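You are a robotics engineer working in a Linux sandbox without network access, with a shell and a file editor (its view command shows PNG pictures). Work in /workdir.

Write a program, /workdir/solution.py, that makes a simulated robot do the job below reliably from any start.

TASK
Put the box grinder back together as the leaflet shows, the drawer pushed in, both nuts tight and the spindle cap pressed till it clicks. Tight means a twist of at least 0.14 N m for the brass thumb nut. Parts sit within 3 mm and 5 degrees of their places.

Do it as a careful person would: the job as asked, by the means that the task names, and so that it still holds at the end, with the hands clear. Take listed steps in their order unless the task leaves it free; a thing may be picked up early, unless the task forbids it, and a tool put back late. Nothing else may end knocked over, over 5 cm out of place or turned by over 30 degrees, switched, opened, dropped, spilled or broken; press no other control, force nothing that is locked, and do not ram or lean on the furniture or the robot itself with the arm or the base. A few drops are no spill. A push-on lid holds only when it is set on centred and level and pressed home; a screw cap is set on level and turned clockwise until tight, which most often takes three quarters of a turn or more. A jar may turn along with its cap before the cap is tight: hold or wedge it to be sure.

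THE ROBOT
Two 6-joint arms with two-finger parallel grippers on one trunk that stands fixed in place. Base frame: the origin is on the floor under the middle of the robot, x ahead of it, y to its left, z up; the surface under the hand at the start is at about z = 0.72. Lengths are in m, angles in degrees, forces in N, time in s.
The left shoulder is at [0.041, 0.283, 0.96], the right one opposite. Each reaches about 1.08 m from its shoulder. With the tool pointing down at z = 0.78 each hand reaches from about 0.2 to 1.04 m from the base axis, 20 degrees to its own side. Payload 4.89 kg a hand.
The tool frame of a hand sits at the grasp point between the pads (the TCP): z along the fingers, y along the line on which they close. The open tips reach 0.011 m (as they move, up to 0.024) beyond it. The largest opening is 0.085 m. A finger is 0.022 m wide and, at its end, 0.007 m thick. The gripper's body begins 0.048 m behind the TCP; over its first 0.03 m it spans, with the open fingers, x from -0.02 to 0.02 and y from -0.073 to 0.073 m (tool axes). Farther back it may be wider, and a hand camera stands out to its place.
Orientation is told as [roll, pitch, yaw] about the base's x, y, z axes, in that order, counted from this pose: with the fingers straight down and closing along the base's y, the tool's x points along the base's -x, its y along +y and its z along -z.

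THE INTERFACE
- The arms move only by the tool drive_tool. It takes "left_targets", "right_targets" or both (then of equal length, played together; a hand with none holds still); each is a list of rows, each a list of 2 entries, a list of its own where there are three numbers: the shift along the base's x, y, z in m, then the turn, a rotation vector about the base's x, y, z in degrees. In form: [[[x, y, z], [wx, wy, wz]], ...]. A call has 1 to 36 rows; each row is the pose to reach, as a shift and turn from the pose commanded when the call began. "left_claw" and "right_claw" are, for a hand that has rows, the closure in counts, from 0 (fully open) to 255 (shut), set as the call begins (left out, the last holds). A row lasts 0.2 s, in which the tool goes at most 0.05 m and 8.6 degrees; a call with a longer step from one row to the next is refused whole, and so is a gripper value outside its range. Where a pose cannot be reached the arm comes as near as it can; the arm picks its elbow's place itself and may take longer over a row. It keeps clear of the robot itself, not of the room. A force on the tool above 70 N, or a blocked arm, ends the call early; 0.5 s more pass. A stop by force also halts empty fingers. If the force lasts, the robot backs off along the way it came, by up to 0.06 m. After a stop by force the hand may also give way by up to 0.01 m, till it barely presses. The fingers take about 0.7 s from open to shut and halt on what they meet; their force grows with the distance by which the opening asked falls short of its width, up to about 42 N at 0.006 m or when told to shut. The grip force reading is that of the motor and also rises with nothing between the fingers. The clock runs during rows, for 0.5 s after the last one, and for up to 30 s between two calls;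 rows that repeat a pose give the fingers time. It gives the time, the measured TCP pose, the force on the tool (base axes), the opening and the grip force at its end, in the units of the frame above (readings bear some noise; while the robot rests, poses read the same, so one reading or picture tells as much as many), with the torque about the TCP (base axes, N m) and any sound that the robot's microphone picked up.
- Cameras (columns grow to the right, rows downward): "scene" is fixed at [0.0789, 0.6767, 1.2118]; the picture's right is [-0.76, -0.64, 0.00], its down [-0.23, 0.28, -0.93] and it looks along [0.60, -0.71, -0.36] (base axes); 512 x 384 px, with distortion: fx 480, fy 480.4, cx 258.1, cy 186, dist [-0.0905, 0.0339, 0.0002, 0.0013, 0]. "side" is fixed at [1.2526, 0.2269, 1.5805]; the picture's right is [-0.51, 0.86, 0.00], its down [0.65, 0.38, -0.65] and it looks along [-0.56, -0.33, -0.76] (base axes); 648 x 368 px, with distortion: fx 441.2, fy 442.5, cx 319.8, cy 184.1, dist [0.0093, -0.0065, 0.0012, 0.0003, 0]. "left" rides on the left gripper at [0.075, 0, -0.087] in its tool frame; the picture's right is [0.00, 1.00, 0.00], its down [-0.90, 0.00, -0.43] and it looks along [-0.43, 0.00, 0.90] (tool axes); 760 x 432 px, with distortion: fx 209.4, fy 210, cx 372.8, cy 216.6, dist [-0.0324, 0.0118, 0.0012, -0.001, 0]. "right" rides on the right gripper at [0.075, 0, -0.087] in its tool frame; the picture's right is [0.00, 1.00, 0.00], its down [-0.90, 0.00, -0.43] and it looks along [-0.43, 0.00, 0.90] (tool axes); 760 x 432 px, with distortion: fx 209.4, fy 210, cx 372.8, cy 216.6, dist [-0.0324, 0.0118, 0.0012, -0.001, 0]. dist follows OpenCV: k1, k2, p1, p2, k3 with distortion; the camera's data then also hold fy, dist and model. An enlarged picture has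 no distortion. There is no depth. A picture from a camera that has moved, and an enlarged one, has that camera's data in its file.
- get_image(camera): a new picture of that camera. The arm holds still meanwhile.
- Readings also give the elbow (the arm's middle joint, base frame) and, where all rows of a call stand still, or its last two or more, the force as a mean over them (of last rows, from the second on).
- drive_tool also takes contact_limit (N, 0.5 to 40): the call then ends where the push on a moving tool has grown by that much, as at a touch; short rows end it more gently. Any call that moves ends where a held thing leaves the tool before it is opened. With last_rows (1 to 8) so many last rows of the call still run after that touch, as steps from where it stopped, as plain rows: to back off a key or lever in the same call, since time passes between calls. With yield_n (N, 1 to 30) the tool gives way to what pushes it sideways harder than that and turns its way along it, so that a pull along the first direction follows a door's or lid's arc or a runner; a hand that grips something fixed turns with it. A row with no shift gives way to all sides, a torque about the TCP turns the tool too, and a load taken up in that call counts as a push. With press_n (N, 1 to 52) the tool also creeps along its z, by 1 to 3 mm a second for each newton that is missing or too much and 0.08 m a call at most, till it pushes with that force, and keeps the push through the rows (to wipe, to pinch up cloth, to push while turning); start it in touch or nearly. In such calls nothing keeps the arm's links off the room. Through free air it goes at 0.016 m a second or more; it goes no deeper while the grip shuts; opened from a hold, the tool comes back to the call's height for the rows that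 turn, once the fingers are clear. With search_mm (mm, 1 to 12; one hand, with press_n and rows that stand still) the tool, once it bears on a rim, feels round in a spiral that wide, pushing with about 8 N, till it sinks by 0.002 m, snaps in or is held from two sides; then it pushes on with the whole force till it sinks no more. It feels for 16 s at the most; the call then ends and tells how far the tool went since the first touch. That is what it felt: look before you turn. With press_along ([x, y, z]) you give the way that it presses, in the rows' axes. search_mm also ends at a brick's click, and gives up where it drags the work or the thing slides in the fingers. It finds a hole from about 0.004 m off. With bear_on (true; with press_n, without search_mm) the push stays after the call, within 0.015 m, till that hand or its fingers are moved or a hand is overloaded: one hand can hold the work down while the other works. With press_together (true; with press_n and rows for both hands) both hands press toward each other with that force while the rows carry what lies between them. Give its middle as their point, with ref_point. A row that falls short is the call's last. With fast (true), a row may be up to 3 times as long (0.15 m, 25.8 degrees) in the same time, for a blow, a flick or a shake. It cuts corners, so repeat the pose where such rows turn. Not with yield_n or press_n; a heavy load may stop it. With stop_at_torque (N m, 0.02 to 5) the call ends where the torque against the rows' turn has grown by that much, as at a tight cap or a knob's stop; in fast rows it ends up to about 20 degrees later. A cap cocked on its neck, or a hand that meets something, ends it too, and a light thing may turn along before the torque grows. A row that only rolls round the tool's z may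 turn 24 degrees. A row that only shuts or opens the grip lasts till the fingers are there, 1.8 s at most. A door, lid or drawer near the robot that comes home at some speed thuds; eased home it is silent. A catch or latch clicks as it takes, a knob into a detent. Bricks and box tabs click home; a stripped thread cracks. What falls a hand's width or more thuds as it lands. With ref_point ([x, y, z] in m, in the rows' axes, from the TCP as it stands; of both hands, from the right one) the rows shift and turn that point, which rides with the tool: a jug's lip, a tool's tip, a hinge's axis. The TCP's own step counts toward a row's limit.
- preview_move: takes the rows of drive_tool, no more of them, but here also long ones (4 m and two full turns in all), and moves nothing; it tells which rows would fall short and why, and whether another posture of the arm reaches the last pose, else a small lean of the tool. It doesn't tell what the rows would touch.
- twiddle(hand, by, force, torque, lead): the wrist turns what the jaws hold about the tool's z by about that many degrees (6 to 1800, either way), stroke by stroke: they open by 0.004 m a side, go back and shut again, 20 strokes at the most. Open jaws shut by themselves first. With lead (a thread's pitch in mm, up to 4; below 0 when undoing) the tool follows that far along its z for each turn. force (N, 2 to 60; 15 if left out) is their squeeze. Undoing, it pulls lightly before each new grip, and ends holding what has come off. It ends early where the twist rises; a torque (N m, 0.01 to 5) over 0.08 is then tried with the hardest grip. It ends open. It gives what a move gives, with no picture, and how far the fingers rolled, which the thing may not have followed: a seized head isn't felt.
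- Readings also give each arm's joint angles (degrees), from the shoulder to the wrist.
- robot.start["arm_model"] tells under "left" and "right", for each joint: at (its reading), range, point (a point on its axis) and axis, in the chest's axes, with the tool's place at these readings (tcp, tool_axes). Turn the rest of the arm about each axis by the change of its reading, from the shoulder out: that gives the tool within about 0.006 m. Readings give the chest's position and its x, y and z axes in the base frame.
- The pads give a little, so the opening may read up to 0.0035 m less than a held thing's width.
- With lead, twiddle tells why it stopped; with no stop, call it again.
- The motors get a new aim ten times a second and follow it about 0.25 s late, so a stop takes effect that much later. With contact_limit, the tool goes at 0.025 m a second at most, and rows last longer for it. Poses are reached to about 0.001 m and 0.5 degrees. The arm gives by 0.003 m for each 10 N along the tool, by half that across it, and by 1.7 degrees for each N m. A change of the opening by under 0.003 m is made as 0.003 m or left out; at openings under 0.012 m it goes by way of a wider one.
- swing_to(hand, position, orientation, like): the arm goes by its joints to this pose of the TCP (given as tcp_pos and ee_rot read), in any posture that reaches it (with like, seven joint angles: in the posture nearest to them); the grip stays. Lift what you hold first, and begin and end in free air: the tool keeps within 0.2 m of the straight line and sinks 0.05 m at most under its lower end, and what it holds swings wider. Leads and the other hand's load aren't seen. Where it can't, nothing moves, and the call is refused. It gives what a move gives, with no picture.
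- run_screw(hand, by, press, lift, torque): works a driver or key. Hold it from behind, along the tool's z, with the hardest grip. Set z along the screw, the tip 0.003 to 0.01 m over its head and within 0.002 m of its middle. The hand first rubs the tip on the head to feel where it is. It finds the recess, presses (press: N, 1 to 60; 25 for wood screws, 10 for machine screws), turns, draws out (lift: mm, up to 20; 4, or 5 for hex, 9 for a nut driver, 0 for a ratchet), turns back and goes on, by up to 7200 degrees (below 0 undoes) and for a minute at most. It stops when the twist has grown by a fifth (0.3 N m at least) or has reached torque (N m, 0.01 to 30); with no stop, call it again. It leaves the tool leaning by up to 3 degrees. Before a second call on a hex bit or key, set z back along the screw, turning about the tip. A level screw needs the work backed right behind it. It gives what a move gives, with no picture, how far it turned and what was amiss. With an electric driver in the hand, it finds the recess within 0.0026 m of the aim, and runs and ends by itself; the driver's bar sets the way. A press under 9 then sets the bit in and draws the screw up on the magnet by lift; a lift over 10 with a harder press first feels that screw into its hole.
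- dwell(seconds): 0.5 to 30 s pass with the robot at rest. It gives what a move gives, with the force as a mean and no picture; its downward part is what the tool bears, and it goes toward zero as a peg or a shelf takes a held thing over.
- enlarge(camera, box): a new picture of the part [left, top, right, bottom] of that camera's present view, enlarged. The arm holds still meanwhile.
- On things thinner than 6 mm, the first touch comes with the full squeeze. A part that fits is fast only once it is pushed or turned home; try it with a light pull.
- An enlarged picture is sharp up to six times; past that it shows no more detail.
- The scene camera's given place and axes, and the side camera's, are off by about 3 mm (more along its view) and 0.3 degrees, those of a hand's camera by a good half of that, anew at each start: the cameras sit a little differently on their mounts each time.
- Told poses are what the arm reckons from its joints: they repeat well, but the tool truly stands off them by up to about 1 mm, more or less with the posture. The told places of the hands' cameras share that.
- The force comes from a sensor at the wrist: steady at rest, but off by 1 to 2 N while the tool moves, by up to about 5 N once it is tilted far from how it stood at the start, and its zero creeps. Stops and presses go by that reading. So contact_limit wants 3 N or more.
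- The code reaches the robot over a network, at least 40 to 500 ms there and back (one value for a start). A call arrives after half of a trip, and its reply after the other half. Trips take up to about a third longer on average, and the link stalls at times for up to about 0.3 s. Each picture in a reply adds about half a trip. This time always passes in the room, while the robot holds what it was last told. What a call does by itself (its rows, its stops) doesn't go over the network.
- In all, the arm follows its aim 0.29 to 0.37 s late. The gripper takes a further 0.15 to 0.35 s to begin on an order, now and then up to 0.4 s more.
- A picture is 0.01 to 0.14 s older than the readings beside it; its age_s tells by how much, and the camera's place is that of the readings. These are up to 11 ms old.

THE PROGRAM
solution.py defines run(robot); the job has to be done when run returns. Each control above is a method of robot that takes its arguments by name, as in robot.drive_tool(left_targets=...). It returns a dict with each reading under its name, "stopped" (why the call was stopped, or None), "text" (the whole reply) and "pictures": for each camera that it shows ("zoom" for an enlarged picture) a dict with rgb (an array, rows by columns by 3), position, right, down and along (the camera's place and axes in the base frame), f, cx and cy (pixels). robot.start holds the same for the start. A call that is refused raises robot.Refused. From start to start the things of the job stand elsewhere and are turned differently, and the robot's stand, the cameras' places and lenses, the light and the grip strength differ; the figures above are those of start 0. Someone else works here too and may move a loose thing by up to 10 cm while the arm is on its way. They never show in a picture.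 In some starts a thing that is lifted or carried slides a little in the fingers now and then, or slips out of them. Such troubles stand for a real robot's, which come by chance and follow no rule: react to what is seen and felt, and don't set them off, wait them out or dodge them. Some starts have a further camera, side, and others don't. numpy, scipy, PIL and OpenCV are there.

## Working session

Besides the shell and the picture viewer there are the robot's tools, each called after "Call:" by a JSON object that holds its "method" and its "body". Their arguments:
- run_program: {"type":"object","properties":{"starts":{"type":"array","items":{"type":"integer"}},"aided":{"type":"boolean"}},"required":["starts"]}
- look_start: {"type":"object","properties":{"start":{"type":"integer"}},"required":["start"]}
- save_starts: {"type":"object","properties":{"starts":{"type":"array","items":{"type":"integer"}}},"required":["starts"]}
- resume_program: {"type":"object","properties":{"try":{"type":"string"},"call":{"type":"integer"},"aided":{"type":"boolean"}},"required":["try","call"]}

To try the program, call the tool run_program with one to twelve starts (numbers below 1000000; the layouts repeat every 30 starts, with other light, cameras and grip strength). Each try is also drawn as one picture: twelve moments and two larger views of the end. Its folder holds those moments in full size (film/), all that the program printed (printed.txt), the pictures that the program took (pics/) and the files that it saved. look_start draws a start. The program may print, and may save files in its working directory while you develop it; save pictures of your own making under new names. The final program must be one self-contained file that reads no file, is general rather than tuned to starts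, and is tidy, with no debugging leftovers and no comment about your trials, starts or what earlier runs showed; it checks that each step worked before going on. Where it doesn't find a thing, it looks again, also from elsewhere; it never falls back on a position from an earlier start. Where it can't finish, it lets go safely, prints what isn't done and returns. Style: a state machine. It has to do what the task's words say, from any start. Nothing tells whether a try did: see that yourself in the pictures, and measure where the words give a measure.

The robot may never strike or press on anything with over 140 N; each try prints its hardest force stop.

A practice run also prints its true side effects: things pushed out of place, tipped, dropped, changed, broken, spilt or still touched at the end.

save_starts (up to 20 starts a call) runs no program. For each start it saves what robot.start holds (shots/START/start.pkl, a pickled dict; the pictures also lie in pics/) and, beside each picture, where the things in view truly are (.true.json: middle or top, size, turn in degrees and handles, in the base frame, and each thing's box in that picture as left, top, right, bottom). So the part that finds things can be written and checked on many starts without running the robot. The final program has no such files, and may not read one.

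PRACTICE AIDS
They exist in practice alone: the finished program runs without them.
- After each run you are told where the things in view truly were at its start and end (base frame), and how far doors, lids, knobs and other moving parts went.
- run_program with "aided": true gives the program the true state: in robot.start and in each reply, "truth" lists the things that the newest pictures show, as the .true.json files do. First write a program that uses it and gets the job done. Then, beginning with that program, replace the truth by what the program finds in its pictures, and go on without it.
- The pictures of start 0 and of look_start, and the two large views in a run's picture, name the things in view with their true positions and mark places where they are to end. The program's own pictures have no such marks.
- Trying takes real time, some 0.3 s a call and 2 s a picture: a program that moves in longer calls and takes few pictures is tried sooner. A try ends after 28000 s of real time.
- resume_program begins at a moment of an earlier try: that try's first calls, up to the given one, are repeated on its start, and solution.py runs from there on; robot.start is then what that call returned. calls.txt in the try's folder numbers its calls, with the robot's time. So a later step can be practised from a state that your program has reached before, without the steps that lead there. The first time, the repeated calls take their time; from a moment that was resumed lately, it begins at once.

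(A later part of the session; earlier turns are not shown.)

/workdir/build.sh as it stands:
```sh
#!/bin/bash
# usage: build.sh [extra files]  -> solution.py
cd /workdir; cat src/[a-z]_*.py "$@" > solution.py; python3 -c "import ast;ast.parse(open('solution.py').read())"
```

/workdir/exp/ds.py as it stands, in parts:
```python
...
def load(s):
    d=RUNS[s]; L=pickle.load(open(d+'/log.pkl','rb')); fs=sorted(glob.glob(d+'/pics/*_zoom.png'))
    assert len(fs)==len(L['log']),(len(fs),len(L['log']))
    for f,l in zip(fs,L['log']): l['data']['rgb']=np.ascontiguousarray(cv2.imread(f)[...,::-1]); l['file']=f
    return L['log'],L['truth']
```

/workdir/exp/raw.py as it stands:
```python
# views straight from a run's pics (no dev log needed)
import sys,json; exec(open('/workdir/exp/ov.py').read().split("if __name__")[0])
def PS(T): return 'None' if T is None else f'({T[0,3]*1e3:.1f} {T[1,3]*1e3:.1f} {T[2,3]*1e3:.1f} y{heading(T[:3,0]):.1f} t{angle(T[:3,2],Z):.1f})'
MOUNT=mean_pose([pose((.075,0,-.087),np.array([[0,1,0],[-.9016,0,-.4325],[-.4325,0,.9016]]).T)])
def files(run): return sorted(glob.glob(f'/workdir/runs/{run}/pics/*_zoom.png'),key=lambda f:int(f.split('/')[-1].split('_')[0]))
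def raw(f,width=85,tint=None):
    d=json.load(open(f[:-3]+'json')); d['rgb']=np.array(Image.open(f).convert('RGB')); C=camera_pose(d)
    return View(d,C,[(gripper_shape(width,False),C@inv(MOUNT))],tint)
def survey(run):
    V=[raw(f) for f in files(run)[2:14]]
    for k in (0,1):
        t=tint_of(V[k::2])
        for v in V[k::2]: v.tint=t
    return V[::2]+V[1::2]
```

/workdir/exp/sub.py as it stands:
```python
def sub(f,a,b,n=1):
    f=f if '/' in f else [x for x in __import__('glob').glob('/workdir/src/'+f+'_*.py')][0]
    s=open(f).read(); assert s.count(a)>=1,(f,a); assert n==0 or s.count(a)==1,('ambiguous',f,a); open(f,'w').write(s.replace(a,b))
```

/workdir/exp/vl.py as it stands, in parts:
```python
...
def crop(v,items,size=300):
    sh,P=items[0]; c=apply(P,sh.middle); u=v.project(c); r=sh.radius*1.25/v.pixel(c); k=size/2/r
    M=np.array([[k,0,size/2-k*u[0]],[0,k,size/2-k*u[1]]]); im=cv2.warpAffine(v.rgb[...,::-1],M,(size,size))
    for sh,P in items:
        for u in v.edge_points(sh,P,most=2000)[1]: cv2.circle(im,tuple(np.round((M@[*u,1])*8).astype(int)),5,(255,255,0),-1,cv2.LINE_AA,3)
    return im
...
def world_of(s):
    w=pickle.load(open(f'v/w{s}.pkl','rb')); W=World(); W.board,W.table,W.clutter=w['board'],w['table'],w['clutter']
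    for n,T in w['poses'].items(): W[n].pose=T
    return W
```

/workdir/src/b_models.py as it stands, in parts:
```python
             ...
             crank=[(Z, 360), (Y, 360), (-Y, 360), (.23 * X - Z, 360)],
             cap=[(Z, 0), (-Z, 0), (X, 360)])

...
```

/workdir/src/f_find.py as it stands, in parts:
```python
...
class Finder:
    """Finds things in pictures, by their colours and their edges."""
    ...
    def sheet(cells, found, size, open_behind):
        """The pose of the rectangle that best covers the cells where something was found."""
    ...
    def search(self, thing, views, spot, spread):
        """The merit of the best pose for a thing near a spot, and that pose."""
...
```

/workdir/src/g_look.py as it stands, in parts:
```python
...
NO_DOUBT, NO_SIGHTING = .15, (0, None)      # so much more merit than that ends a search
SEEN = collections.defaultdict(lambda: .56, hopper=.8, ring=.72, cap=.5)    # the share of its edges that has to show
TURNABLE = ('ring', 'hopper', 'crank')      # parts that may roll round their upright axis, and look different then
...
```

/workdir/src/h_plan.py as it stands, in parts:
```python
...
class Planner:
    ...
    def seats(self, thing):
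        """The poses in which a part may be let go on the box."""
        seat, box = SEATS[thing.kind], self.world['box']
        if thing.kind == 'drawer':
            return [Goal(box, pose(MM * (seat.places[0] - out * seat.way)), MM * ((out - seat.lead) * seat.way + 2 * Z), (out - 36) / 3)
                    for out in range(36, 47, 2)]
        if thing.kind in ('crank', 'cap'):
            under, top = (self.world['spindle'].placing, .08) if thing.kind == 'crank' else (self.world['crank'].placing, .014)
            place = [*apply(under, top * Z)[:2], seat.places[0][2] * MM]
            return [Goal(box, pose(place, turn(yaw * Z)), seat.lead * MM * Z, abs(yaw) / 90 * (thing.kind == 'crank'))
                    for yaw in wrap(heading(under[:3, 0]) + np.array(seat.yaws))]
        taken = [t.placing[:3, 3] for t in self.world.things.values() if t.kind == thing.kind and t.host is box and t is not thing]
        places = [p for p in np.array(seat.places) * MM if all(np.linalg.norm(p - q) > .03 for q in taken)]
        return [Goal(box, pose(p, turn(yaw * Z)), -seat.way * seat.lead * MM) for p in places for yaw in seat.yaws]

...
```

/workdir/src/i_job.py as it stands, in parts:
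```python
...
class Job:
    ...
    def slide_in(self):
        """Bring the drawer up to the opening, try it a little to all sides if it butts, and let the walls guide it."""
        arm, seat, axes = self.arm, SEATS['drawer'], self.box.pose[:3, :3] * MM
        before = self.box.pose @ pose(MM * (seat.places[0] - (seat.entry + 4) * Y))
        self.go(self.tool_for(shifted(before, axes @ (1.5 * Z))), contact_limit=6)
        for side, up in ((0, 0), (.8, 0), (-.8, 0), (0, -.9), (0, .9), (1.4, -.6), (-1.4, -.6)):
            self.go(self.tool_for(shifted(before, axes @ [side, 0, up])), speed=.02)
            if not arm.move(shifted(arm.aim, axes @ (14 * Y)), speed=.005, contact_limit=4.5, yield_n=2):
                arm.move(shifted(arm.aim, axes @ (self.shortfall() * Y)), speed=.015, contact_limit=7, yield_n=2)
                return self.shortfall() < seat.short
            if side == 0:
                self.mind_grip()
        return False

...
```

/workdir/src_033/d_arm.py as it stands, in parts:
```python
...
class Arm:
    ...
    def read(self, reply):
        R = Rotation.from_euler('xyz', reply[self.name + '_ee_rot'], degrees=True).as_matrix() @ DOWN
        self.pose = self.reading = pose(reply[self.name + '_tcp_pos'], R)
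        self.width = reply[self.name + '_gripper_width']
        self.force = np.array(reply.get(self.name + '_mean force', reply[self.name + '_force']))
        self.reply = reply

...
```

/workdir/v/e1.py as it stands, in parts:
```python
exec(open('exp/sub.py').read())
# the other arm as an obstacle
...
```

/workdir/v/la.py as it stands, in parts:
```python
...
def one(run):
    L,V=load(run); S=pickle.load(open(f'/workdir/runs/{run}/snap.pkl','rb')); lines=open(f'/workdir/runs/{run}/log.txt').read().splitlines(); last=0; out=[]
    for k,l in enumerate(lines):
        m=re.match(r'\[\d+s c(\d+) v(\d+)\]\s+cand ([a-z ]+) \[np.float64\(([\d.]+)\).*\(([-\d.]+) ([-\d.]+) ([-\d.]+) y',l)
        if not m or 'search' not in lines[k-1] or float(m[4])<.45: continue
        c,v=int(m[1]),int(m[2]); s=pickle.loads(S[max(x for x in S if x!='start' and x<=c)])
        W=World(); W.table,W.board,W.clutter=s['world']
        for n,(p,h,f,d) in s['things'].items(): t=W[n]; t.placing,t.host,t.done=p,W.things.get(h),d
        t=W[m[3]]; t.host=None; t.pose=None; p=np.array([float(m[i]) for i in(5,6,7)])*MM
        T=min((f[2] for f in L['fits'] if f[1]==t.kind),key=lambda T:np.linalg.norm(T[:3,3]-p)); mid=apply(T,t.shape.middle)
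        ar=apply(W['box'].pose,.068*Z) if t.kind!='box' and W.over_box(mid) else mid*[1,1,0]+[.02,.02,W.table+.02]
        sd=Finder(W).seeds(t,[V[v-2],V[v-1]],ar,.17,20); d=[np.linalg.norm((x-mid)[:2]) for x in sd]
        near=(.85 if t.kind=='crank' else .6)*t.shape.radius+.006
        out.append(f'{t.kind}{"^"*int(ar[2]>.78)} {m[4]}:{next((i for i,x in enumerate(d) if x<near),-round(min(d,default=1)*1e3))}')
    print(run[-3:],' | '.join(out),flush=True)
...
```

```bash
cd /workdir && python - <<'E'
exec(open('exp/sub.py').read())
sub('b',"cap=[(Z, 0), (-Z, 0), (X, 360)])","cap=[(Z, 0), (-Z, 0), (X, 360), (.6 * X - .8 * Z, 360)])")
sub('g',"lambda: .56, hopper=.8, ring=.72, cap=.5)    #","lambda: .56, box=.62, hopper=.8, ring=.72, cap=.5)   #")
sub('h',"* seat.way + 2 * Z)","* seat.way + 4 * Z)")
sub('i',"axes @ (1.5 * Z))), contact_limit=6)","axes @ (4 * Z))), contact_limit=6)")
E
cat > v/q.py <<'E'
exec(open('/workdir/exp/raw.py').read())
L,V=load('036_start149'); ims=[]; W=world_of(L); t=W['cap']; F=Finder(W)
for a in (156,159,163,166,170,173,177):
    vs=[V[a],V[a+1]]; m,T=F.search(t,vs,np.array([.633,-.088,.729]),.01); print(round(m,2),PS(T))
    for v in vs: ims.append(crop(v,[(t.shape,T)],200))
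sheet(ims,cols=7)
E
python v/q.py; cat exp/pl2.py | head -30; python exp/pl2.py 036_start149:1 cap | tail -12
```

```text
1.31 (634.0 -85.3 734.9 y-113.5 t143.2)
1.15 (634.0 -85.4 734.9 y-90.2 t143.3)
1.31 (634.0 -85.3 735.0 y-90.2 t143.3)
1.3 (633.9 -85.3 734.9 y-90.2 t143.2)
1.2 (634.0 -85.3 735.0 y-113.5 t143.2)
1.26 (633.8 -85.4 734.9 y-90.2 t143.2)
1.23 (634.0 -85.3 734.9 y-90.2 t143.2)
# planner test: every way of lying, at random places
import sys,time; args=sys.argv[1:]; exec(open('/workdir/exp/ov.py').read().split("if __name__")[0])
class R: pass
run,call=args[0].split(':'); rng=np.random.default_rng(int(args[2]) if len(args)>2 else 0)
D=pickle.load(open(f'/workdir/runs/{run}/snap.pkl','rb')); r=R(); r.start=D['start']
for name in args[1].split(','):
  S0=next(S for S in (pickle.loads(D[k]) for k in sorted(k for k in D if k!='start')) if S['state']=='pick' and S['job'][1]==name)
  for up,per in RESTS[name.split()[-1]][(int(call)):]:
    for rep in range(3):
        job=Job(r); W=job.world; P=job.planner; by={**W.things,None:None}
        for n,(p,h,f,d) in S0['things'].items(): W[n].placing,W[n].host,W[n].done=p,by[h],d
        W.table,W.board,W.clutter=S0['world']; t=W[name]; others=P.plan_of_others(t)
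        while True:
            spot=apply(W.board,[rng.uniform(-.3,.15),rng.uniform(-.36,.3),0])
            if cKDTree(others).query(spot[:2])[0]>t.shape.radius+.02 and abs(W.off_board(spot))>t.shape.radius: break
        Rm=turn(rng.uniform(0,360)*Z)@turn_between(unit(up),Z); t.pose=W.resting(t.shape,pose(spot-Rm@t.shape.middle,Rm)); out=[]; t0=time.time()
        for k in range(5):
            try:
                arm,i,T=P.plan_pick(t); h=holds_of(t.kind)[i]; t.pose=T; arm.pose=T@h.tool; arm.width=h.width; tp=angle(arm.pose[:3,2],-Z)
                t.attach(arm); arm.held=t; g=P.plan_place(arm,True)
            except Trouble as e: out.append(f'!!{e}'); break
            arm.pose=g.pose()@h.tool; t.attach(g.host); arm.held=None
            out.append(f'{arm.name[0]}{tp:.0f}>{angle(arm.pose[:3,2],-Z):.0f} '+('SEAT' if g.host else f't{angle(t.pose[:3,2],Z):.0f} drop{W.headroom(t.shape,t.pose)*1e3:.0f}'))
            if g.host: break
            u=t.pose[2,:3]; near=max((unit(v) for v,_ in RESTS[t.kind]),key=lambda v:v@u+.15*v[2])
            if LOOKS_ALIKE[t.kind]>90: t.pose=turned(t.pose,turn_between(t.pose[:3,:3]@near,Z),t.middle) if near@u>.5 and (near@u<.99) else t.pose
            t.pose=W.resting(t.shape,t.pose)
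        print(name,np.round(up,1),(spot[:2]*1e3).round(),f'{time.time()-t0:.0f}s',' | '.join(out),flush=True)
cap [-0. -0. -1.] [ 849. -151.] 5s r45>45 t90 drop1 | l60>30 t0 drop5 | l0>0 SEAT
cap [-0. -0. -1.] [975.  70.] 4s r45>45 t90 drop1 | l60>30 t0 drop4 | l0>0 SEAT
cap [-0. -0. -1.] [810. 289.] 4s l45>45 t90 drop2 | l60>30 t0 drop4 | l0>0 SEAT
cap [1. 0. 0.] [ 806. -131.] 4s r0>0 t90 drop0 | l60>30 t0 drop5 | l0>0 SEAT
cap [1. 0. 0.] [ 574. -245.] 2s r60>30 t0 drop4 | l0>0 SEAT
cap [1. 0. 0.] [855.  77.] 4s l0>0 t90 drop0 | l60>30 t0 drop4 | l0>0 SEAT
cap [ 0.6  0.  -0.8] [873. 100.] 5s l38>15 t90 drop0 | l60>30 t0 drop4 | l0>0 SEAT
cap [ 0.6  0.  -0.8] [ 736. -239.] 5s r38>15 t90 drop0 | l60>30 t0 drop5 | l0>0 SEAT
cap [ 0.6  0.  -0.8] [ 799. -124.] 5s r26>30 t90 drop0 | l60>30 t0 drop4 | l0>0 SEAT
```

View /workdir/v/ov.png

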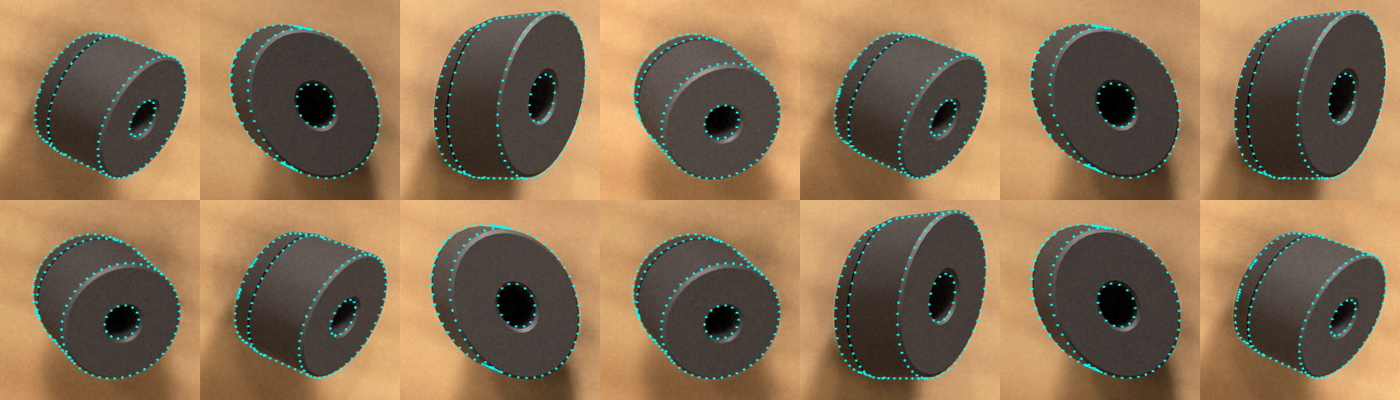

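```bash
cd /workdir && cat v/slips.py | head -20; python v/slips.py 2>&1 | cut -c1-200 | tail -50; grep -H "slipped out" runs/033*/printed.txt
```

```text
import sys,re,glob,pickle,numpy as np
for r in sys.argv[1:]:
  for d in sorted(glob.glob(f'/workdir/runs/{r}_start*')):
    ls=open(d+'/log.txt').read().splitlines()
    try: D=pickle.load(open(d+'/snap.pkl','rb'))
    except Exception: D={}
    for i,l in enumerate(ls):
        m=re.search(r'c(\d+) v\d+\] !!\s+Trouble the ([\w ]+) has slipped out',l)
        if m:
            n=m[2]; st=[x for x in ls[:i] if '##' in x][-1].split('## ')[1].split()[0]
            S=pickle.loads(D[int(m[1])]) if int(m[1]) in D else None
            at=(S['things'][n][0][:3,3]*1e3).round() if S else None
            box=(S['things']['box'][0][:3,3]*1e3).round() if S else None
            nxt=next((x for x in ls[i:] if re.search(r'\]\s+pick (left|right)',x)),'')
            print(d[-11:],st,n,'at',at,'box',box,'->',nxt[nxt.find('('):])
runs/033_start123/printed.txt:carry: the second nut has slipped out of the fingers
runs/033_start124/printed.txt:carry: the ring has slipped out of the fingers
runs/033_start125/printed.txt:carry: the spindle has slipped out of the fingers
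runs/033_start129/printed.txt:carry: the drawer has slipped out of the fingers
runs/033_start129/printed.txt:carry: the first nut has slipped out of the fingers
```

```bash
cd /workdir && python v/slips.py 021 027 028 030 031 034 036 2>&1 | sed 's/_start//; s/\. */ /g' | cut -c1-130
```

```text
02134 carry drawer at None box None -> (664 9 -170 2 728 8 y-112 9 t9 5)
02134 pick crank at None box None -> (876 4 -396 4 729 1 y-169 5 t89 9)
02137 carry second nut at None box None -> (702 4 -106 4 729 1 y16 5 t0 0)
02753 pick drawer at [ 615 -269 758 ] box [770 -68 730 ] -> (608 6 -270 9 727 6 y-78 7 t9 1)
02753 carry drawer at [ 666 -141 860 ] box [770 -68 730 ] -> (672 2 -211 0 729 4 y-38 2 t0 1)
02861 carry hopper at [799 2 821 ] box [ 733 -114 730 ] -> (826 9 73 6 729 0 y23 1 t0 1)
02866 pick spindle at [545 6 763 ] box [764 -47 730 ] -> (536 9 0 3 733 0 y179 8 t96 9)
02866 carry hopper at [852 72 804 ] box [764 -46 730 ] -> (835 2 136 0 729 7 y3 8 t0 1)
02866 pick second nut at [ 756 -297 752 ] box [764 -46 730 ] -> (755 5 -296 3 729 7 y1 7 t0 0)
02870 pick second nut at [ 763 -490 750 ] box [773 -16 730 ] -> (765 5 -524 5 734 3 y159 0 t179 1)
02872 carry hopper at [675 219 812 ] box [554 263 721 ] -> (736 3 263 2 729 1 y-27 7 t0 0)
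02872 carry crank at [564 131 878 ] box [554 262 720 ] -> (592 4 24 1 728 2 y-119 5 t89 9)
02880 carry spindle at [546 173 763 ] box [678 -10 730 ] -> (529 5 181 4 733 2 y-176 7 t97 2)
02880 carry hopper at [804 124 924 ] box [678 -10 730 ] -> (828 9 175 0 729 0 y0 0 t0 1)
02880 carry crank at [512 121 889 ] box [676 -8 729 ] -> (428 3 3 9 728 5 y91 3 t90 6)
03081 carry drawer at [676 -62 834 ] box [735 103 730 ] -> (689 4 -112 4 729 4 y75 9 t0 1)
03081 carry cap at [ 787 -106 847 ] box [736 104 729 ] -> (814 0 -132 8 729 3 y12 0 t0 1)
03082 carry second nut at [ 764 -227 761 ] box [787 47 730 ] -> (800 1 -329 4 720 4 y-7 7 t0 0)
03086 pick drawer at [ 606 -134 758 ] box [686 36 729 ] -> (607 4 -127 0 728 6 y178 2 t12 9)
31102 carry second nut at [ 794 -163 825 ] box [516 96 721 ] -> (856 4 -211 0 729 4 y9 0 t0 1)
31102 carry crank at [596 -45 913 ] box [516 97 720 ] -> (584 3 -78 7 730 2 y-12 1 t89 8)
31102 carry crank at [549 1 825 ] box [517 97 720 ] -> (499 4 -36 6 728 9 y-73 5 t90 4)
31102 pick crank at [ 487 -108 750 ] box [516 96 720 ] -> (484 6 -103 1 719 8 y-77 0 t0 1)
31102 carry cap at [466 31 914 ] box [515 97 720 ] -> (516 0 -4 2 720 3 y71 8 t0 0)
03190 carry crank at [ 739 -172 906 ] box [662 -44 729 ] -> (799 4 -201 0 744 4 y84 9 t166 8)
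34126 carry spindle at [ 941 -172 871 ] box [764 -45 730 ] -> (966 9 -167 5 733 3 y-175 6 t96 8)
34126 carry spindle at [ 969 -168 862 ] box [764 -45 730 ] -> (1014 3 -166 4 734 1 y-170 9 t97 1)
34126 carry spindle at [ 995 -171 884 ] box [764 -45 730 ] -> 
34131 carry cap at [651 -80 760 ] box [796 30 730 ] -> (598 4 -74 5 728 9 y4 9 t89 4)
34132 pick spindle at [928 226 764 ] box [516 97 721 ] -> (942 2 224 7 733 6 y172 9 t97 2)
34136 pick ring at [644 310 758 ] box [679 85 731 ] -> (645 0 310 3 728 1 y-50 5 t0 2)
34136 carry second nut at [706 10 867 ] box [679 85 730 ] -> (714 6 -58 0 729 0 y-30 3 t0 0)
34136 carry crank at [649 10 836 ] box [679 85 730 ] -> (720 4 -18 2 728 4 y-100 8 t0 0)
34137 carry first nut at [639 -87 840 ] box [690 96 729 ] -> (649 7 -152 2 729 6 y11 3 t0 0)
36143 carry crank at [ 765 -228 874 ] box [772 -69 730 ] -> (791 2 -293 3 728 7 y61 3 t0 1)
36146 pick hopper at [828 327 757 ] box [686 36 730 ] -> (827 7 326 7 729 1 y-1 8 t0 0)
36149 pick first nut at [630 -87 745 ] box [617 156 720 ] -> (631 0 -86 4 720 4 y-26 9 t0 1)
36149 carry crank at [583 -66 751 ] box [616 156 720 ] -> (632 9 -66 3 719 9 y-88 2 t0 1)
36149 carry cap at [637 -89 758 ] box [617 157 721 ] -> (558 3 -188 1 728 5 y-106 1 t87 3)
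```

```bash
cd /workdir && ./build.sh exp/dev.py exp/t_job.py && python -c "import solution"
```

```text
(no output)
```

Call:
{"method": "run_program", "body": {"starts": [150,151,152,153,154,155,156,157,158,139,145], "aided": true}}

```text
start 150: the program ran to its end; ended at 1033 s after 494 calls; force stops 0; side effects: none; picture: runs/037_start150/film.png
truly, at the start (base frame, m): grinder box middle [0.677, -0.042, 0.775], turned -23.0 degrees; grounds drawer middle [0.554, -0.185, 0.749], turned -88.0 degrees; burr ring middle [0.555, 0.205, 0.735], turned -66.0 degrees; burr spindle middle [0.878, -0.105, 0.764], turned 61.0 degrees; grinder hopper middle [0.775, 0.275, 0.751], turned 0.0 degrees; grinder crank middle [0.873, -0.304, 0.732], turned 73.0 degrees; brass thumb nut middle [0.672, -0.263, 0.736], turned -78.0 degrees; brass thumb nut middle [0.677, -0.199, 0.736], turned 132.0 degrees; spindle cap middle [0.784, -0.273, 0.737], turned 165.0 degrees; blue shorts middle [0.826, 0.483, 0.752], its own corners (two of the hem, then the upper outer ends) [[0.813, 0.437, 0.721], [0.939, 0.449, 0.721], [0.944, 0.557, 0.726], [0.813, 0.583, 0.723]], the middle of its top edge [0.903, 0.508, 0.721], 18% lying open; grey work board middle [0.715, 0.03, 0.73], turned -90.0 degrees; sandwich press switch middle [0.62, -0.709, 0.928], turned to -7.0 degrees (shut -7.0, open 7.0)
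truly, at the end (base frame, m): grinder box middle [0.677, -0.03, 0.775], turned -38.0 degrees; grounds drawer middle [0.663, -0.048, 0.761], turned -38.0 degrees; burr ring middle [0.677, -0.03, 0.807], turned -38.0 degrees; burr spindle middle [0.678, -0.03, 0.832], turned 52.0 degrees; grinder hopper middle [0.678, -0.03, 0.829], turned 7.0 degrees; grinder crank middle [0.707, -0.053, 0.865], turned -38.0 degrees; brass thumb nut middle [0.745, -0.022, 0.818], turned -68.0 degrees; brass thumb nut middle [0.61, -0.038, 0.818], turned 132.0 degrees; spindle cap middle [0.678, -0.03, 0.874], turned 171.0 degrees; sandwich press switch middle [0.62, -0.709, 0.928], turned to -7.0 degrees (shut -7.0, open 7.0)
truly, parts that move: sandwich press switch turns from -7 (shut) to 7 (open) degrees: -7 at the start, -7 to -7 on the way, -7 at the end; sandwich press plate turns from 0 (shut) to 100 (open) degrees: -0 at the start, -0 to -0 on the way, -0 at the end; kitchen scale tare button slides from 0 (shut) to 2 (open) mm: -0 at the start, -0 to -0 on the way, -0 at the end
pick: the fingers did not close on the crank
the grinder is together

start 151: the program ran to its end; ended at 739 s after 342 calls; force stops 0; side effects: none; picture: runs/037_start151/film.png
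truly, at the start (base frame, m): grinder box middle [0.732, -0.114, 0.775], turned 172.0 degrees; grounds drawer middle [0.662, 0.035, 0.75], turned -11.0 degrees; burr ring middle [0.698, 0.229, 0.739], turned 70.0 degrees; burr spindle middle [0.908, -0.205, 0.772], turned 37.0 degrees; grinder hopper middle [0.883, 0.209, 0.751], turned -1.0 degrees; grinder crank middle [0.796, -0.339, 0.744], turned 147.0 degrees; brass thumb nut middle [0.757, -0.232, 0.736], turned 124.0 degrees; brass thumb nut middle [0.727, -0.292, 0.736], turned 176.0 degrees; spindle cap middle [0.877, -0.337, 0.737], turned 86.0 degrees
truly, at the end (base frame, m): grinder box middle [0.733, -0.114, 0.775], turned 172.0 degrees; grounds drawer middle [0.736, -0.092, 0.761], turned 172.0 degrees; burr ring middle [0.733, -0.114, 0.807], turned -8.0 degrees; burr spindle middle [0.733, -0.114, 0.832], turned -9.0 degrees; grinder hopper middle [0.733, -0.114, 0.829], turned 37.0 degrees; grinder crank middle [0.696, -0.108, 0.865], turned 172.0 degrees; brass thumb nut middle [0.787, -0.073, 0.818], turned 80.0 degrees; brass thumb nut middle [0.678, -0.155, 0.818], turned 164.0 degrees; spindle cap middle [0.733, -0.114, 0.874], turned 65.0 degrees
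truly, parts that move: sandwich press switch turns from -7 (shut) to 7 (open) degrees: -7 at the start, -7 to -7 on the way, -7 at the end; kitchen scale tare button slides from 0 (shut) to 2 (open) mm: -0 at the start, -0 to -0 on the way, -0 at the end
the grinder is together

start 152: the program ran to its end; ended at 914 s after 435 calls; force stops 0; side effects: none; picture: runs/037_start152/film.png
truly, at the start (base frame, m): grinder box middle [0.773, 0.013, 0.775], turned 173.0 degrees; grounds drawer middle [0.725, -0.219, 0.751], turned 168.0 degrees; burr ring middle [0.631, 0.083, 0.739], turned -99.0 degrees; burr spindle middle [0.942, -0.16, 0.764], turned 156.0 degrees; grinder hopper middle [0.825, 0.175, 0.751], turned 0.0 degrees; grinder crank middle [0.871, -0.351, 0.744], turned -106.0 degrees; brass thumb nut middle [0.66, -0.357, 0.736], turned 65.0 degrees; brass thumb nut middle [0.733, -0.387, 0.73], turned 156.0 degrees; spindle cap middle [0.802, -0.36, 0.737], turned 143.0 degrees; grey work board middle [0.765, -0.07, 0.73], turned -90.0 degrees; sandwich press switch middle [0.67, -0.809, 0.928], turned to -7.0 degrees (shut -7.0, open 7.0)
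truly, at the end (base frame, m): grinder box middle [0.769, 0.005, 0.775], turned -67.0 degrees; grounds drawer middle [0.749, -0.004, 0.761], turned -67.0 degrees; burr ring middle [0.769, 0.005, 0.807], turned -67.0 degrees; burr spindle middle [0.769, 0.005, 0.832], turned -157.0 degrees; grinder hopper middle [0.769, 0.005, 0.829], turned -22.0 degrees; grinder crank middle [0.784, -0.03, 0.865], turned -67.0 degrees; brass thumb nut middle [0.706, 0.03, 0.818], turned 88.0 degrees; brass thumb nut middle [0.832, -0.021, 0.818], turned -81.0 degrees; spindle cap middle [0.769, 0.005, 0.874], turned -154.0 degrees
truly, parts that move: sandwich press switch turns from -7 (shut) to 7 (open) degrees: -7 at the start, -7 to -7 on the way, -7 at the end; kitchen scale tare button slides from 0 (shut) to 2 (open) mm: -0 at the start, -0 to -0 on the way, -0 at the end
pick: the drawer is no longer where it was
insert: the ring has slid in the fingers
insert: the hopper has slid in the fingers
insert: the hopper has slid in the fingers
the grinder is together

start 153: the program ran to its end; ended at 792 s after 408 calls; force stops 0; side effects: none; picture: runs/037_start153/film.png
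truly, at the start (base frame, m): grinder box middle [0.689, -0.013, 0.775], turned 77.0 degrees; grounds drawer middle [0.606, -0.146, 0.749], turned -91.0 degrees; burr ring middle [0.611, 0.133, 0.737], turned 45.0 degrees; burr spindle middle [0.944, 0.024, 0.764], turned 5.0 degrees; grinder hopper middle [0.825, 0.275, 0.751], turned 0.0 degrees; grinder crank middle [0.906, -0.185, 0.744], turned -112.0 degrees; brass thumb nut middle [0.72, -0.337, 0.727], turned 77.0 degrees; brass thumb nut middle [0.807, -0.323, 0.727], turned -179.0 degrees; spindle cap middle [0.864, -0.271, 0.737], turned 142.0 degrees; grey work board middle [0.765, 0.03, 0.73], turned -90.0 degrees; blue shorts middle [0.876, 0.483, 0.752], its own corners (two of the hem, then the upper outer ends) [[0.863, 0.437, 0.721], [0.989, 0.449, 0.721], [0.994, 0.557, 0.726], [0.863, 0.583, 0.723]], the middle of its top edge [0.953, 0.508, 0.721], 18% lying open
truly, at the end (base frame, m): grinder box middle [0.696, 0.016, 0.775], turned 18.0 degrees; grounds drawer middle [0.703, -0.005, 0.761], turned 18.0 degrees; burr ring middle [0.697, 0.016, 0.807], turned 18.0 degrees; burr spindle middle [0.697, 0.016, 0.832], turned 18.0 degrees; grinder hopper middle [0.697, 0.016, 0.829], turned 63.0 degrees; grinder crank middle [0.733, 0.027, 0.865], turned 18.0 degrees; brass thumb nut middle [0.665, -0.044, 0.818], turned 92.0 degrees; brass thumb nut middle [0.728, 0.077, 0.818], turned 176.0 degrees; spindle cap middle [0.697, 0.016, 0.874], turned -168.0 degrees; sandwich press switch middle [0.67, -0.709, 0.928], turned to -7.0 degrees (shut -7.0, open 7.0)
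truly, parts that move: sandwich press switch turns from -7 (shut) to 7 (open) degrees: -7 at the start, -7 to -7 on the way, -7 at the end; kitchen scale tare button slides from 0 (shut) to 2 (open) mm: -0 at the start, -0 to -0 on the way, -0 at the end; sandwich press plate turns from 0 (shut) to 100 (open) degrees: -0 at the start, -0 to -0 on the way, -0 at the end
pick: the second nut is no longer where it was
the grinder is together

start 154: the program ran to its end; ended at 976 s after 437 calls; force stops 0; side effects: none; picture: runs/037_start154/film.png
truly, at the start (base frame, m): grinder box middle [0.764, -0.006, 0.775], turned -2.0 degrees; grounds drawer middle [0.666, -0.162, 0.751], turned -114.0 degrees; burr ring middle [0.674, 0.227, 0.739], turned 108.0 degrees; burr spindle middle [0.936, 0.028, 0.772], turned 43.0 degrees; grinder hopper middle [0.875, 0.175, 0.751], turned 0.0 degrees; grinder crank middle [0.83, -0.4, 0.735], turned -159.0 degrees; brass thumb nut middle [0.743, -0.398, 0.731], turned 7.0 degrees; brass thumb nut middle [0.924, -0.389, 0.728], turned 2.0 degrees; spindle cap middle [0.897, -0.293, 0.737], turned -118.0 degrees; grey work board middle [0.815, -0.07, 0.73], turned -90.0 degrees
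truly, at the end (base frame, m): grinder box middle [0.765, -0.006, 0.775], turned -3.0 degrees; grounds drawer middle [0.764, -0.028, 0.761], turned -3.0 degrees; burr ring middle [0.764, -0.006, 0.807], turned 178.0 degrees; burr spindle middle [0.765, -0.006, 0.832], turned -3.0 degrees; grinder hopper middle [0.764, -0.006, 0.829], turned 42.0 degrees; grinder crank middle [0.802, -0.008, 0.865], turned -3.0 degrees; brass thumb nut middle [0.815, 0.04, 0.818], turned -113.0 degrees; brass thumb nut middle [0.714, -0.052, 0.818], turned 42.0 degrees; spindle cap middle [0.765, -0.006, 0.874], turned -142.0 degrees
truly, parts that move: sandwich press switch turns from -7 (shut) to 7 (open) degrees: -7 at the start, -7 to -7 on the way, -7 at the end; kitchen scale tare button slides from 0 (shut) to 2 (open) mm: -0 at the start, -0 to -0 on the way, -0 at the end
the grinder is together

start 155: the program ran to its end; ended at 940 s after 438 calls; force stops 0; side effects: none; picture: runs/037_start155/film.png
truly, at the start (base frame, m): grinder box middle [0.822, 0.108, 0.775], turned 145.0 degrees; grounds drawer middle [0.75, -0.065, 0.751], turned -88.0 degrees; burr ring middle [0.718, 0.273, 0.739], turned 77.0 degrees; burr spindle middle [1.028, 0.078, 0.728], turned 92.0 degrees; grinder hopper middle [0.861, 0.328, 0.751], turned 2.0 degrees; grinder crank middle [0.832, -0.245, 0.742], turned 89.0 degrees; brass thumb nut middle [0.933, -0.178, 0.736], turned 36.0 degrees; brass thumb nut middle [0.732, -0.205, 0.736], turned -19.0 degrees; spindle cap middle [0.892, -0.211, 0.737], turned 120.0 degrees; blue shorts middle [0.926, 0.533, 0.752], its own corners (two of the hem, then the upper outer ends) [[0.913, 0.487, 0.721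], [1.039, 0.499, 0.721], [1.045, 0.607, 0.726], [0.913, 0.633, 0.723]], the middle of its top edge [1.003, 0.558, 0.721], 18% lying open
truly, at the end (base frame, m): grinder box middle [0.752, 0.094, 0.775], turned -96.0 degrees; grounds drawer middle [0.73, 0.096, 0.761], turned -96.0 degrees; burr ring middle [0.753, 0.094, 0.807], turned 84.0 degrees; burr spindle middle [0.752, 0.094, 0.832], turned -6.0 degrees; grinder hopper middle [0.752, 0.094, 0.829], turned -50.0 degrees; grinder crank middle [0.749, 0.056, 0.865], turned -96.0 degrees; brass thumb nut middle [0.796, 0.041, 0.818], turned 35.0 degrees; brass thumb nut middle [0.709, 0.147, 0.818], turned 24.0 degrees; spindle cap middle [0.752, 0.093, 0.874], turned 163.0 degrees
truly, parts that move: sandwich press switch turns from -7 (shut) to 7 (open) degrees: -7 at the start, -7 to -7 on the way, -7 at the end; sandwich press plate turns from 0 (shut) to 100 (open) degrees: -0 at the start, -0 to -0 on the way, -0 at the end; kitchen scale tare button slides from 0 (shut) to 2 (open) mm: -0 at the start, -0 to -0 on the way, -0 at the end
pick: the drawer has slipped out of the fingers
insert: the ring has slid in the fingers
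the grinder is together

start 156: the program ran to its end; ended at 816 s after 405 calls; force stops 0; side effects: none; picture: runs/037_start156/film.png
truly, at the start (base frame, m): grinder box middle [0.764, -0.046, 0.775], turned -29.0 degrees; grounds drawer middle [0.604, -0.271, 0.75], turned -123.0 degrees; burr ring middle [0.613, 0.069, 0.737], turned -63.0 degrees; burr spindle middle [0.984, -0.171, 0.728], turned 102.0 degrees; grinder hopper middle [0.825, 0.175, 0.751], turned 0.0 degrees; grinder crank middle [0.88, -0.341, 0.744], turned 73.0 degrees; brass thumb nut middle [0.72, -0.315, 0.736], turned -90.0 degrees; brass thumb nut middle [0.755, -0.297, 0.736], turned -95.0 degrees; spindle cap middle [0.809, -0.417, 0.728], turned -27.0 degrees; sandwich press switch middle [0.67, -0.809, 0.928], turned to -7.0 degrees (shut -7.0, open 7.0)
truly, at the end (base frame, m): grinder box middle [0.765, -0.046, 0.775], turned -30.0 degrees; grounds drawer middle [0.754, -0.066, 0.761], turned -30.0 degrees; burr ring middle [0.765, -0.046, 0.807], turned -29.0 degrees; burr spindle middle [0.765, -0.047, 0.832], turned 150.0 degrees; grinder hopper middle [0.765, -0.047, 0.829], turned 16.0 degrees; grinder crank middle [0.797, -0.065, 0.865], turned -30.0 degrees; brass thumb nut middle [0.831, -0.028, 0.818], turned -77.0 degrees; brass thumb nut middle [0.7, -0.064, 0.818], turned -94.0 degrees; spindle cap middle [0.765, -0.047, 0.874], turned -2.0 degrees
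truly, parts that move: sandwich press switch turns from -7 (shut) to 7 (open) degrees: -7 at the start, -7 to -7 on the way, -7 at the end; kitchen scale tare button slides from 0 (shut) to 2 (open) mm: -0 at the start, -0 to -0 on the way, -0 at the end
pick: the right arm was stopped on its way: it does not get there
verify: the first nut is not yet home
the grinder is together

start 157: the program ran to its end; ended at 889 s after 429 calls; force stops 0; side effects: none; picture: runs/037_start157/film.png
truly, at the start (base frame, m): grinder box middle [0.779, -0.006, 0.775], turned -180.0 degrees; grounds drawer middle [0.654, -0.209, 0.75], turned 13.0 degrees; burr ring middle [0.724, 0.208, 0.739], turned -163.0 degrees; burr spindle middle [0.94, 0.008, 0.772], turned 54.0 degrees; grinder hopper middle [0.858, 0.185, 0.751], turned 2.0 degrees; grinder crank middle [0.911, -0.311, 0.744], turned 52.0 degrees; brass thumb nut middle [0.719, -0.425, 0.727], turned -48.0 degrees; brass thumb nut middle [0.817, -0.431, 0.727], turned 79.0 degrees; spindle cap middle [0.912, -0.406, 0.728], turned -135.0 degrees; sandwich press switch middle [0.72, -0.809, 0.928], turned to -7.0 degrees (shut -7.0, open 7.0)
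truly, at the end (base frame, m): grinder box middle [0.779, -0.006, 0.775], turned -135.0 degrees; grounds drawer middle [0.763, 0.01, 0.761], turned -135.0 degrees; burr ring middle [0.779, -0.006, 0.807], turned -135.0 degrees; burr spindle middle [0.779, -0.006, 0.832], turned 45.0 degrees; grinder hopper middle [0.779, -0.006, 0.829], turned -90.0 degrees; grinder crank middle [0.752, -0.033, 0.865], turned -135.0 degrees; brass thumb nut middle [0.779, 0.062, 0.818], turned -26.0 degrees; brass thumb nut middle [0.779, -0.074, 0.818], turned 118.0 degrees; spindle cap middle [0.778, -0.006, 0.874], turned -113.0 degrees
truly, parts that move: sandwich press switch turns from -7 (shut) to 7 (open) degrees: -7 at the start, -7 to -7 on the way, -7 at the end; kitchen scale tare button slides from 0 (shut) to 2 (open) mm: -0 at the start, -0 to -0 on the way, -0 at the end
pick: the drawer is no longer where it was
the grinder is together

start 158: the program ran to its end; ended at 732 s after 379 calls; force stops 0; side effects: none; picture: runs/037_start158/film.png
truly, at the start (base frame, m): grinder box middle [0.855, -0.14, 0.775], turned 109.0 degrees; grounds drawer middle [0.712, -0.301, 0.751], turned 53.0 degrees; burr ring middle [0.836, -0.009, 0.739], turned -23.0 degrees; burr spindle middle [1.044, -0.228, 0.764], turned 137.0 degrees; grinder hopper middle [0.925, 0.125, 0.751], turned 0.0 degrees; grinder crank middle [0.842, -0.476, 0.735], turned -164.0 degrees; brass thumb nut middle [0.869, -0.417, 0.736], turned -107.0 degrees; brass thumb nut middle [0.814, -0.412, 0.736], turned 64.0 degrees; spindle cap middle [0.917, -0.351, 0.737], turned -54.0 degrees; grey work board middle [0.865, -0.12, 0.73], turned -90.0 degrees
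truly, at the end (base frame, m): grinder box middle [0.646, -0.118, 0.766], turned 94.0 degrees; grounds drawer middle [0.668, -0.116, 0.752], turned 94.0 degrees; burr ring middle [0.646, -0.118, 0.798], turned -86.0 degrees; burr spindle middle [0.646, -0.118, 0.823], turned 94.0 degrees; grinder hopper middle [0.646, -0.118, 0.82], turned -41.0 degrees; grinder crank middle [0.643, -0.08, 0.856], turned 94.0 degrees; brass thumb nut middle [0.594, -0.073, 0.809], turned -86.0 degrees; brass thumb nut middle [0.697, -0.162, 0.809], turned 53.0 degrees; spindle cap middle [0.646, -0.117, 0.865], turned -68.0 degrees
truly, parts that move: sandwich press switch turns from -7 (shut) to 7 (open) degrees: -7 at the start, -7 to -7 on the way, -7 at the end; sandwich press plate turns from 0 (shut) to 100 (open) degrees: -0 at the start, -0 to -0 on the way, -0 at the end
the grinder is together

start 139: the program ran to its end; ended at 1011 s after 491 calls; force stops 0; side effects: none; picture: runs/037_start139/film.png
truly, at the start (base frame, m): grinder box middle [0.788, 0.036, 0.775], turned 122.0 degrees; grounds drawer middle [0.702, -0.115, 0.751], turned -90.0 degrees; burr ring middle [0.614, 0.044, 0.738], turned 10.0 degrees; burr spindle middle [0.985, 0.037, 0.728], turned -86.0 degrees; grinder hopper middle [0.825, 0.275, 0.751], turned 0.0 degrees; grinder crank middle [0.65, -0.198, 0.744], turned 2.0 degrees; brass thumb nut middle [0.686, -0.253, 0.736], turned 123.0 degrees; brass thumb nut middle [0.872, -0.216, 0.736], turned 29.0 degrees; spindle cap middle [0.827, -0.298, 0.729], turned 12.0 degrees; grey work board middle [0.765, 0.03, 0.73], turned -90.0 degrees
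truly, at the end (base frame, m): grinder box middle [0.711, 0.119, 0.775], turned -117.0 degrees; grounds drawer middle [0.691, 0.129, 0.761], turned -117.0 degrees; burr ring middle [0.711, 0.119, 0.807], turned 63.0 degrees; burr spindle middle [0.711, 0.119, 0.832], turned 63.0 degrees; grinder hopper middle [0.71, 0.12, 0.829], turned -72.0 degrees; grinder crank middle [0.693, 0.086, 0.865], turned -117.0 degrees; brass thumb nut middle [0.732, 0.055, 0.818], turned 163.0 degrees; brass thumb nut middle [0.69, 0.184, 0.818], turned 78.0 degrees; spindle cap middle [0.71, 0.119, 0.874], turned 153.0 degrees; sandwich press switch middle [0.67, -0.709, 0.928], turned to -7.0 degrees (shut -7.0, open 7.0)
truly, parts that move: sandwich press switch turns from -7 (shut) to 7 (open) degrees: -7 at the start, -7 to -7 on the way, -7 at the end; kitchen scale tare button slides from 0 (shut) to 2 (open) mm: -0 at the start, -0 to -0 on the way, -0 at the end; sandwich press plate turns from 0 (shut) to 100 (open) degrees: -0 at the start, -0 to -0 on the way, -0 at the end
the grinder is together

start 145: the program ran to its end; ended at 808 s after 421 calls; force stops 0; side effects: none; picture: runs/037_start145/film.png
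truly, at the start (base frame, m): grinder box middle [0.798, -0.068, 0.775], turned -91.0 degrees; grounds drawer middle [0.753, -0.213, 0.751], turned -91.0 degrees; burr ring middle [0.678, -0.003, 0.739], turned 17.0 degrees; burr spindle middle [0.893, -0.041, 0.772], turned 34.0 degrees; grinder hopper middle [0.883, 0.175, 0.751], turned -1.0 degrees; grinder crank middle [0.728, -0.29, 0.744], turned 165.0 degrees; brass thumb nut middle [0.811, -0.363, 0.736], turned 122.0 degrees; brass thumb nut middle [0.703, -0.357, 0.736], turned -27.0 degrees; spindle cap middle [0.857, -0.407, 0.728], turned 160.0 degrees
truly, at the end (base frame, m): grinder box middle [0.579, -0.123, 0.766], turned -106.0 degrees; grounds drawer middle [0.557, -0.117, 0.752], turned -106.0 degrees; burr ring middle [0.578, -0.123, 0.798], turned 74.0 degrees; burr spindle middle [0.578, -0.123, 0.823], turned 74.0 degrees; grinder hopper middle [0.578, -0.123, 0.82], turned -61.0 degrees; grinder crank middle [0.567, -0.159, 0.856], turned -106.0 degrees; brass thumb nut middle [0.546, -0.064, 0.809], turned 167.0 degrees; brass thumb nut middle [0.611, -0.183, 0.809], turned -29.0 degrees; spindle cap middle [0.578, -0.123, 0.865], turned 127.0 degrees
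truly, parts that move: sandwich press switch turns from -7 (shut) to 7 (open) degrees: -7 at the start, -7 to -7 on the way, -7 at the end
the grinder is together
```

```bash
cd /workdir; rm -rf src_037; cp -r src src_037; F='s/np.float64//g'; sed $F runs/037_start156/log.txt | cut -c1-230 | grep -B6 -A12 "does not get there"; echo ....; sed $F runs/037_start156/log.txt | cut -c1-150 | grep -v "drive_tool {'right_claw\|drive_tool {'stop_at" | grep -B22 -A8 "not yet home"; echo ....; sed $F runs/037_start150/log.txt | cut -c1-170 | grep -B7 -A10 "did not close"
```

```text
[223s c115 v49]   grip spindle [0.8, 0.81] d[-0.03  0.12  0.63] r[ 0.02 -0.54  0.11] w12.8
[228s c117 v49]     drive_tool {'contact_limit': 3} | stopped in row 8 (right hand): touch
[231s c119 v49] ## choose spindle
[244s c125 v51]   search spindle 1.11 (545.3 4.7 732.1 y136.2 t95.9)
[244s c125 v51] ## pick spindle
[244s c125 v51]   pick right 346 c3.5 lean 38 tilt 58 (545.3 4.7 732.1 y-0.6 t95.9)
[262s c128 v51] !!  Trouble the right arm was stopped on its way: it does not get there
[262s c128 v51] ## recover spindle
[264s c129 v51] ## choose spindle
[278s c135 v53]   search spindle 1.18 (545.4 4.7 733.3 y114.1 t97.6)
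[278s c135 v53] ## pick spindle
[278s c135 v53]   pick right 519 c4.4 lean 53 tilt 45 (545.4 4.7 733.3 y-180.0 t97.6)
[292s c138 v54]   refit spindle True 0.8 d[ 0.65 -0.68  0.64] r[-0.    0.02 -0.12]
[299s c142 v54] ## carry spindle
[299s c143 v55]   grip spindle [0.85, 0.78] d[ 0.43 -0.03  0.57] r[-0.01  0.77 -0.02] w12.8
[299s c143 v55]   place seat (0.0 0.0 58.0 y-30.0 t0.0) c0.0
[306s c145 v56]   refit box True 0.9 d[ 0.23 -2.34 -0.12] r[-0.08 -0.01 -0.29]
[308s c146 v56] ## insert spindle
[308s c147 v57]   refit box True 0.95 d[-0.27 -0.19  0.01] r[-0.01 -0.01  0.  ]
....
[415s c205 v77] stroke 80.0 None [-2.8 -1.9 -0.9] 0.022
[422s c207 v77] stroke 80.0 None [ 0.2  0.  -0.2] 0.0216
[428s c209 v77] stroke 80.0 None [ 0.4 -0.3  0.1] 0.0216
[434s c211 v77] stroke 80.0 None [ 0.  -0.3  0.1] 0.022
[440s c213 v77] stroke 80.0 None [0.2 0.1 0.3] 0.0216
[448s c215 v77] stroke 80.0 None [0.  0.  0.2] 0.0216
[454s c217 v77] stroke 80.0 None [-0.3 -0.3  0.2] 0.022
[460s c219 v77] stroke 80.0 None [0.2 0.1 0.4] 0.0216
[466s c221 v77]       TRUE brass thumb nut [830. -28. 819.] -23.0 0
[466s c221 v77] stroke 80.0 None [ 0.  -0.1  0.3] 0.0216
[473s c223 v77] stroke 80.0 None [ 0.2 -0.4  0.1] 0.022
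[479s c225 v77] stroke 80.0 None [ 0.3 -0.1  0.2] 0.0216
[485s c227 v77] stroke 80.0 stopped in row 9 (right hand): the torque grew by the amount asked; the commanded pose is now the measured one [ 0.3 -0.4 
[491s c229 v77] stroke 80.0 None [-2.8 -2.7  1.2] 0.0212
[496s c231 v77] stroke 80.0 stopped in row 5 (right hand): the torque grew by the amount asked; the commanded pose is now the measured one [-0.7  0.2 
[502s c233 v77] stroke 80.0 None [-0.9 -1.3  0.2] 0.0212
[507s c235 v77] stroke 80.0 stopped in row 5 (right hand): the torque grew by the amount asked; the commanded pose is now the measured one [-1.   1.6 
[510s c237 v77] ## verify first nut
[514s c240 v79]   refit box True 0.89 d[ 0.42  0.13 -0.16] r[ 0.02  0.08 -0.2 ]
[517s c243 v81]   refit box True 0.92 d[-0.22 -0.63  0.19] r[-0.05 -0.01 -0.08]
[517s c243 v81]   refit first nut True 0.9 (48.3 48.1 81.4 y44.8 t0.2)
[517s c243 v81] placed first nut True (48.3 48.1 81.4 y44.8 t0.2)
[517s c243 v81] !!  Trouble the first nut is not yet home
[517s c243 v81] ## recover first nut
[520s c244 v81] ## choose first nut
[520s c244 v81] ## fasten first nut
[529s c248 v81] stroke 80.0 stopped in row 6 (right hand): the torque grew by the amount asked; the commanded pose is now the measured one [ 0.4  1.5 
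[533s c250 v81] stroke 80.0 stopped in row 5 (right hand): the torque grew by the amount asked; the commanded pose is now the measured one [-0.2  1.4 
[536s c252 v81] ## verify first nut
[537s c255 v83]   refit box True 0.92 d[ 0.71  0.55 -0.04] r[ 0.01 -0.05  0.01]
[541s c258 v85]   refit box True 0.92 d[-0.9  -0.61 -0.1 ] r[-0.08 -0.1  -0.26]
....
[719s c333 v107]   refit spindle True 0.84 (1.1 0.2 58.8 y-160.9 t0.4)
[733s c338 v109]   search crank 1.04 (464.1 82.4 728.1 y-90.2 t90.2)
[733s c338 v109] ## pick crank
[733s c338 v109]   pick left 2025 c4.9 lean 45 tilt 45 (464.1 82.4 728.1 y-90.2 t90.2)
[740s c340 v110]   refit crank True 0.89 d[0.03 0.78 0.69] r[0.03 0.17 0.35]
[742s c341 v110]       TRUE grinder crank [422. 115. 730.] -80.0 90
[744s c342 v110]       TRUE grinder crank [418. 128. 730.] -80.0 90
[746s c343 v110] !!  Trouble the fingers did not close on the crank
[746s c343 v110] ## recover crank
[752s c346 v110] ## choose crank
[760s c350 v112]   refit box True 0.88 d[-0.27 -0.28 -0.01] r[ 0.02  0.01 -0.02]
[763s c353 v114]   refit box True 0.84 d[-0.06  0.27  0.16] r[ 0.   -0.01  0.46]
[763s c353 v114]   refit spindle True 0.88 (0.7 0.0 58.8 y-161.4 t0.2)
[777s c358 v116]   search crank -1.00 (411.8 46.1 715.2 y0.0 t0.0)
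[782s c362 v118]   search crank 0.89 (426.5 166.8 728.0 y-80.0 t90.2)
[782s c362 v118]   search crank 0.89 (426.5 166.8 728.1 y-80.0 t90.2)
[782s c362 v118]   cand crank [(0.89), (0.89)] (426.5 166.8 728.1 y-80.0 t90.2)
[791s c366 v120]   search crank 1.00 (426.5 167.0 728.1 y-79.9 t90.2)
```

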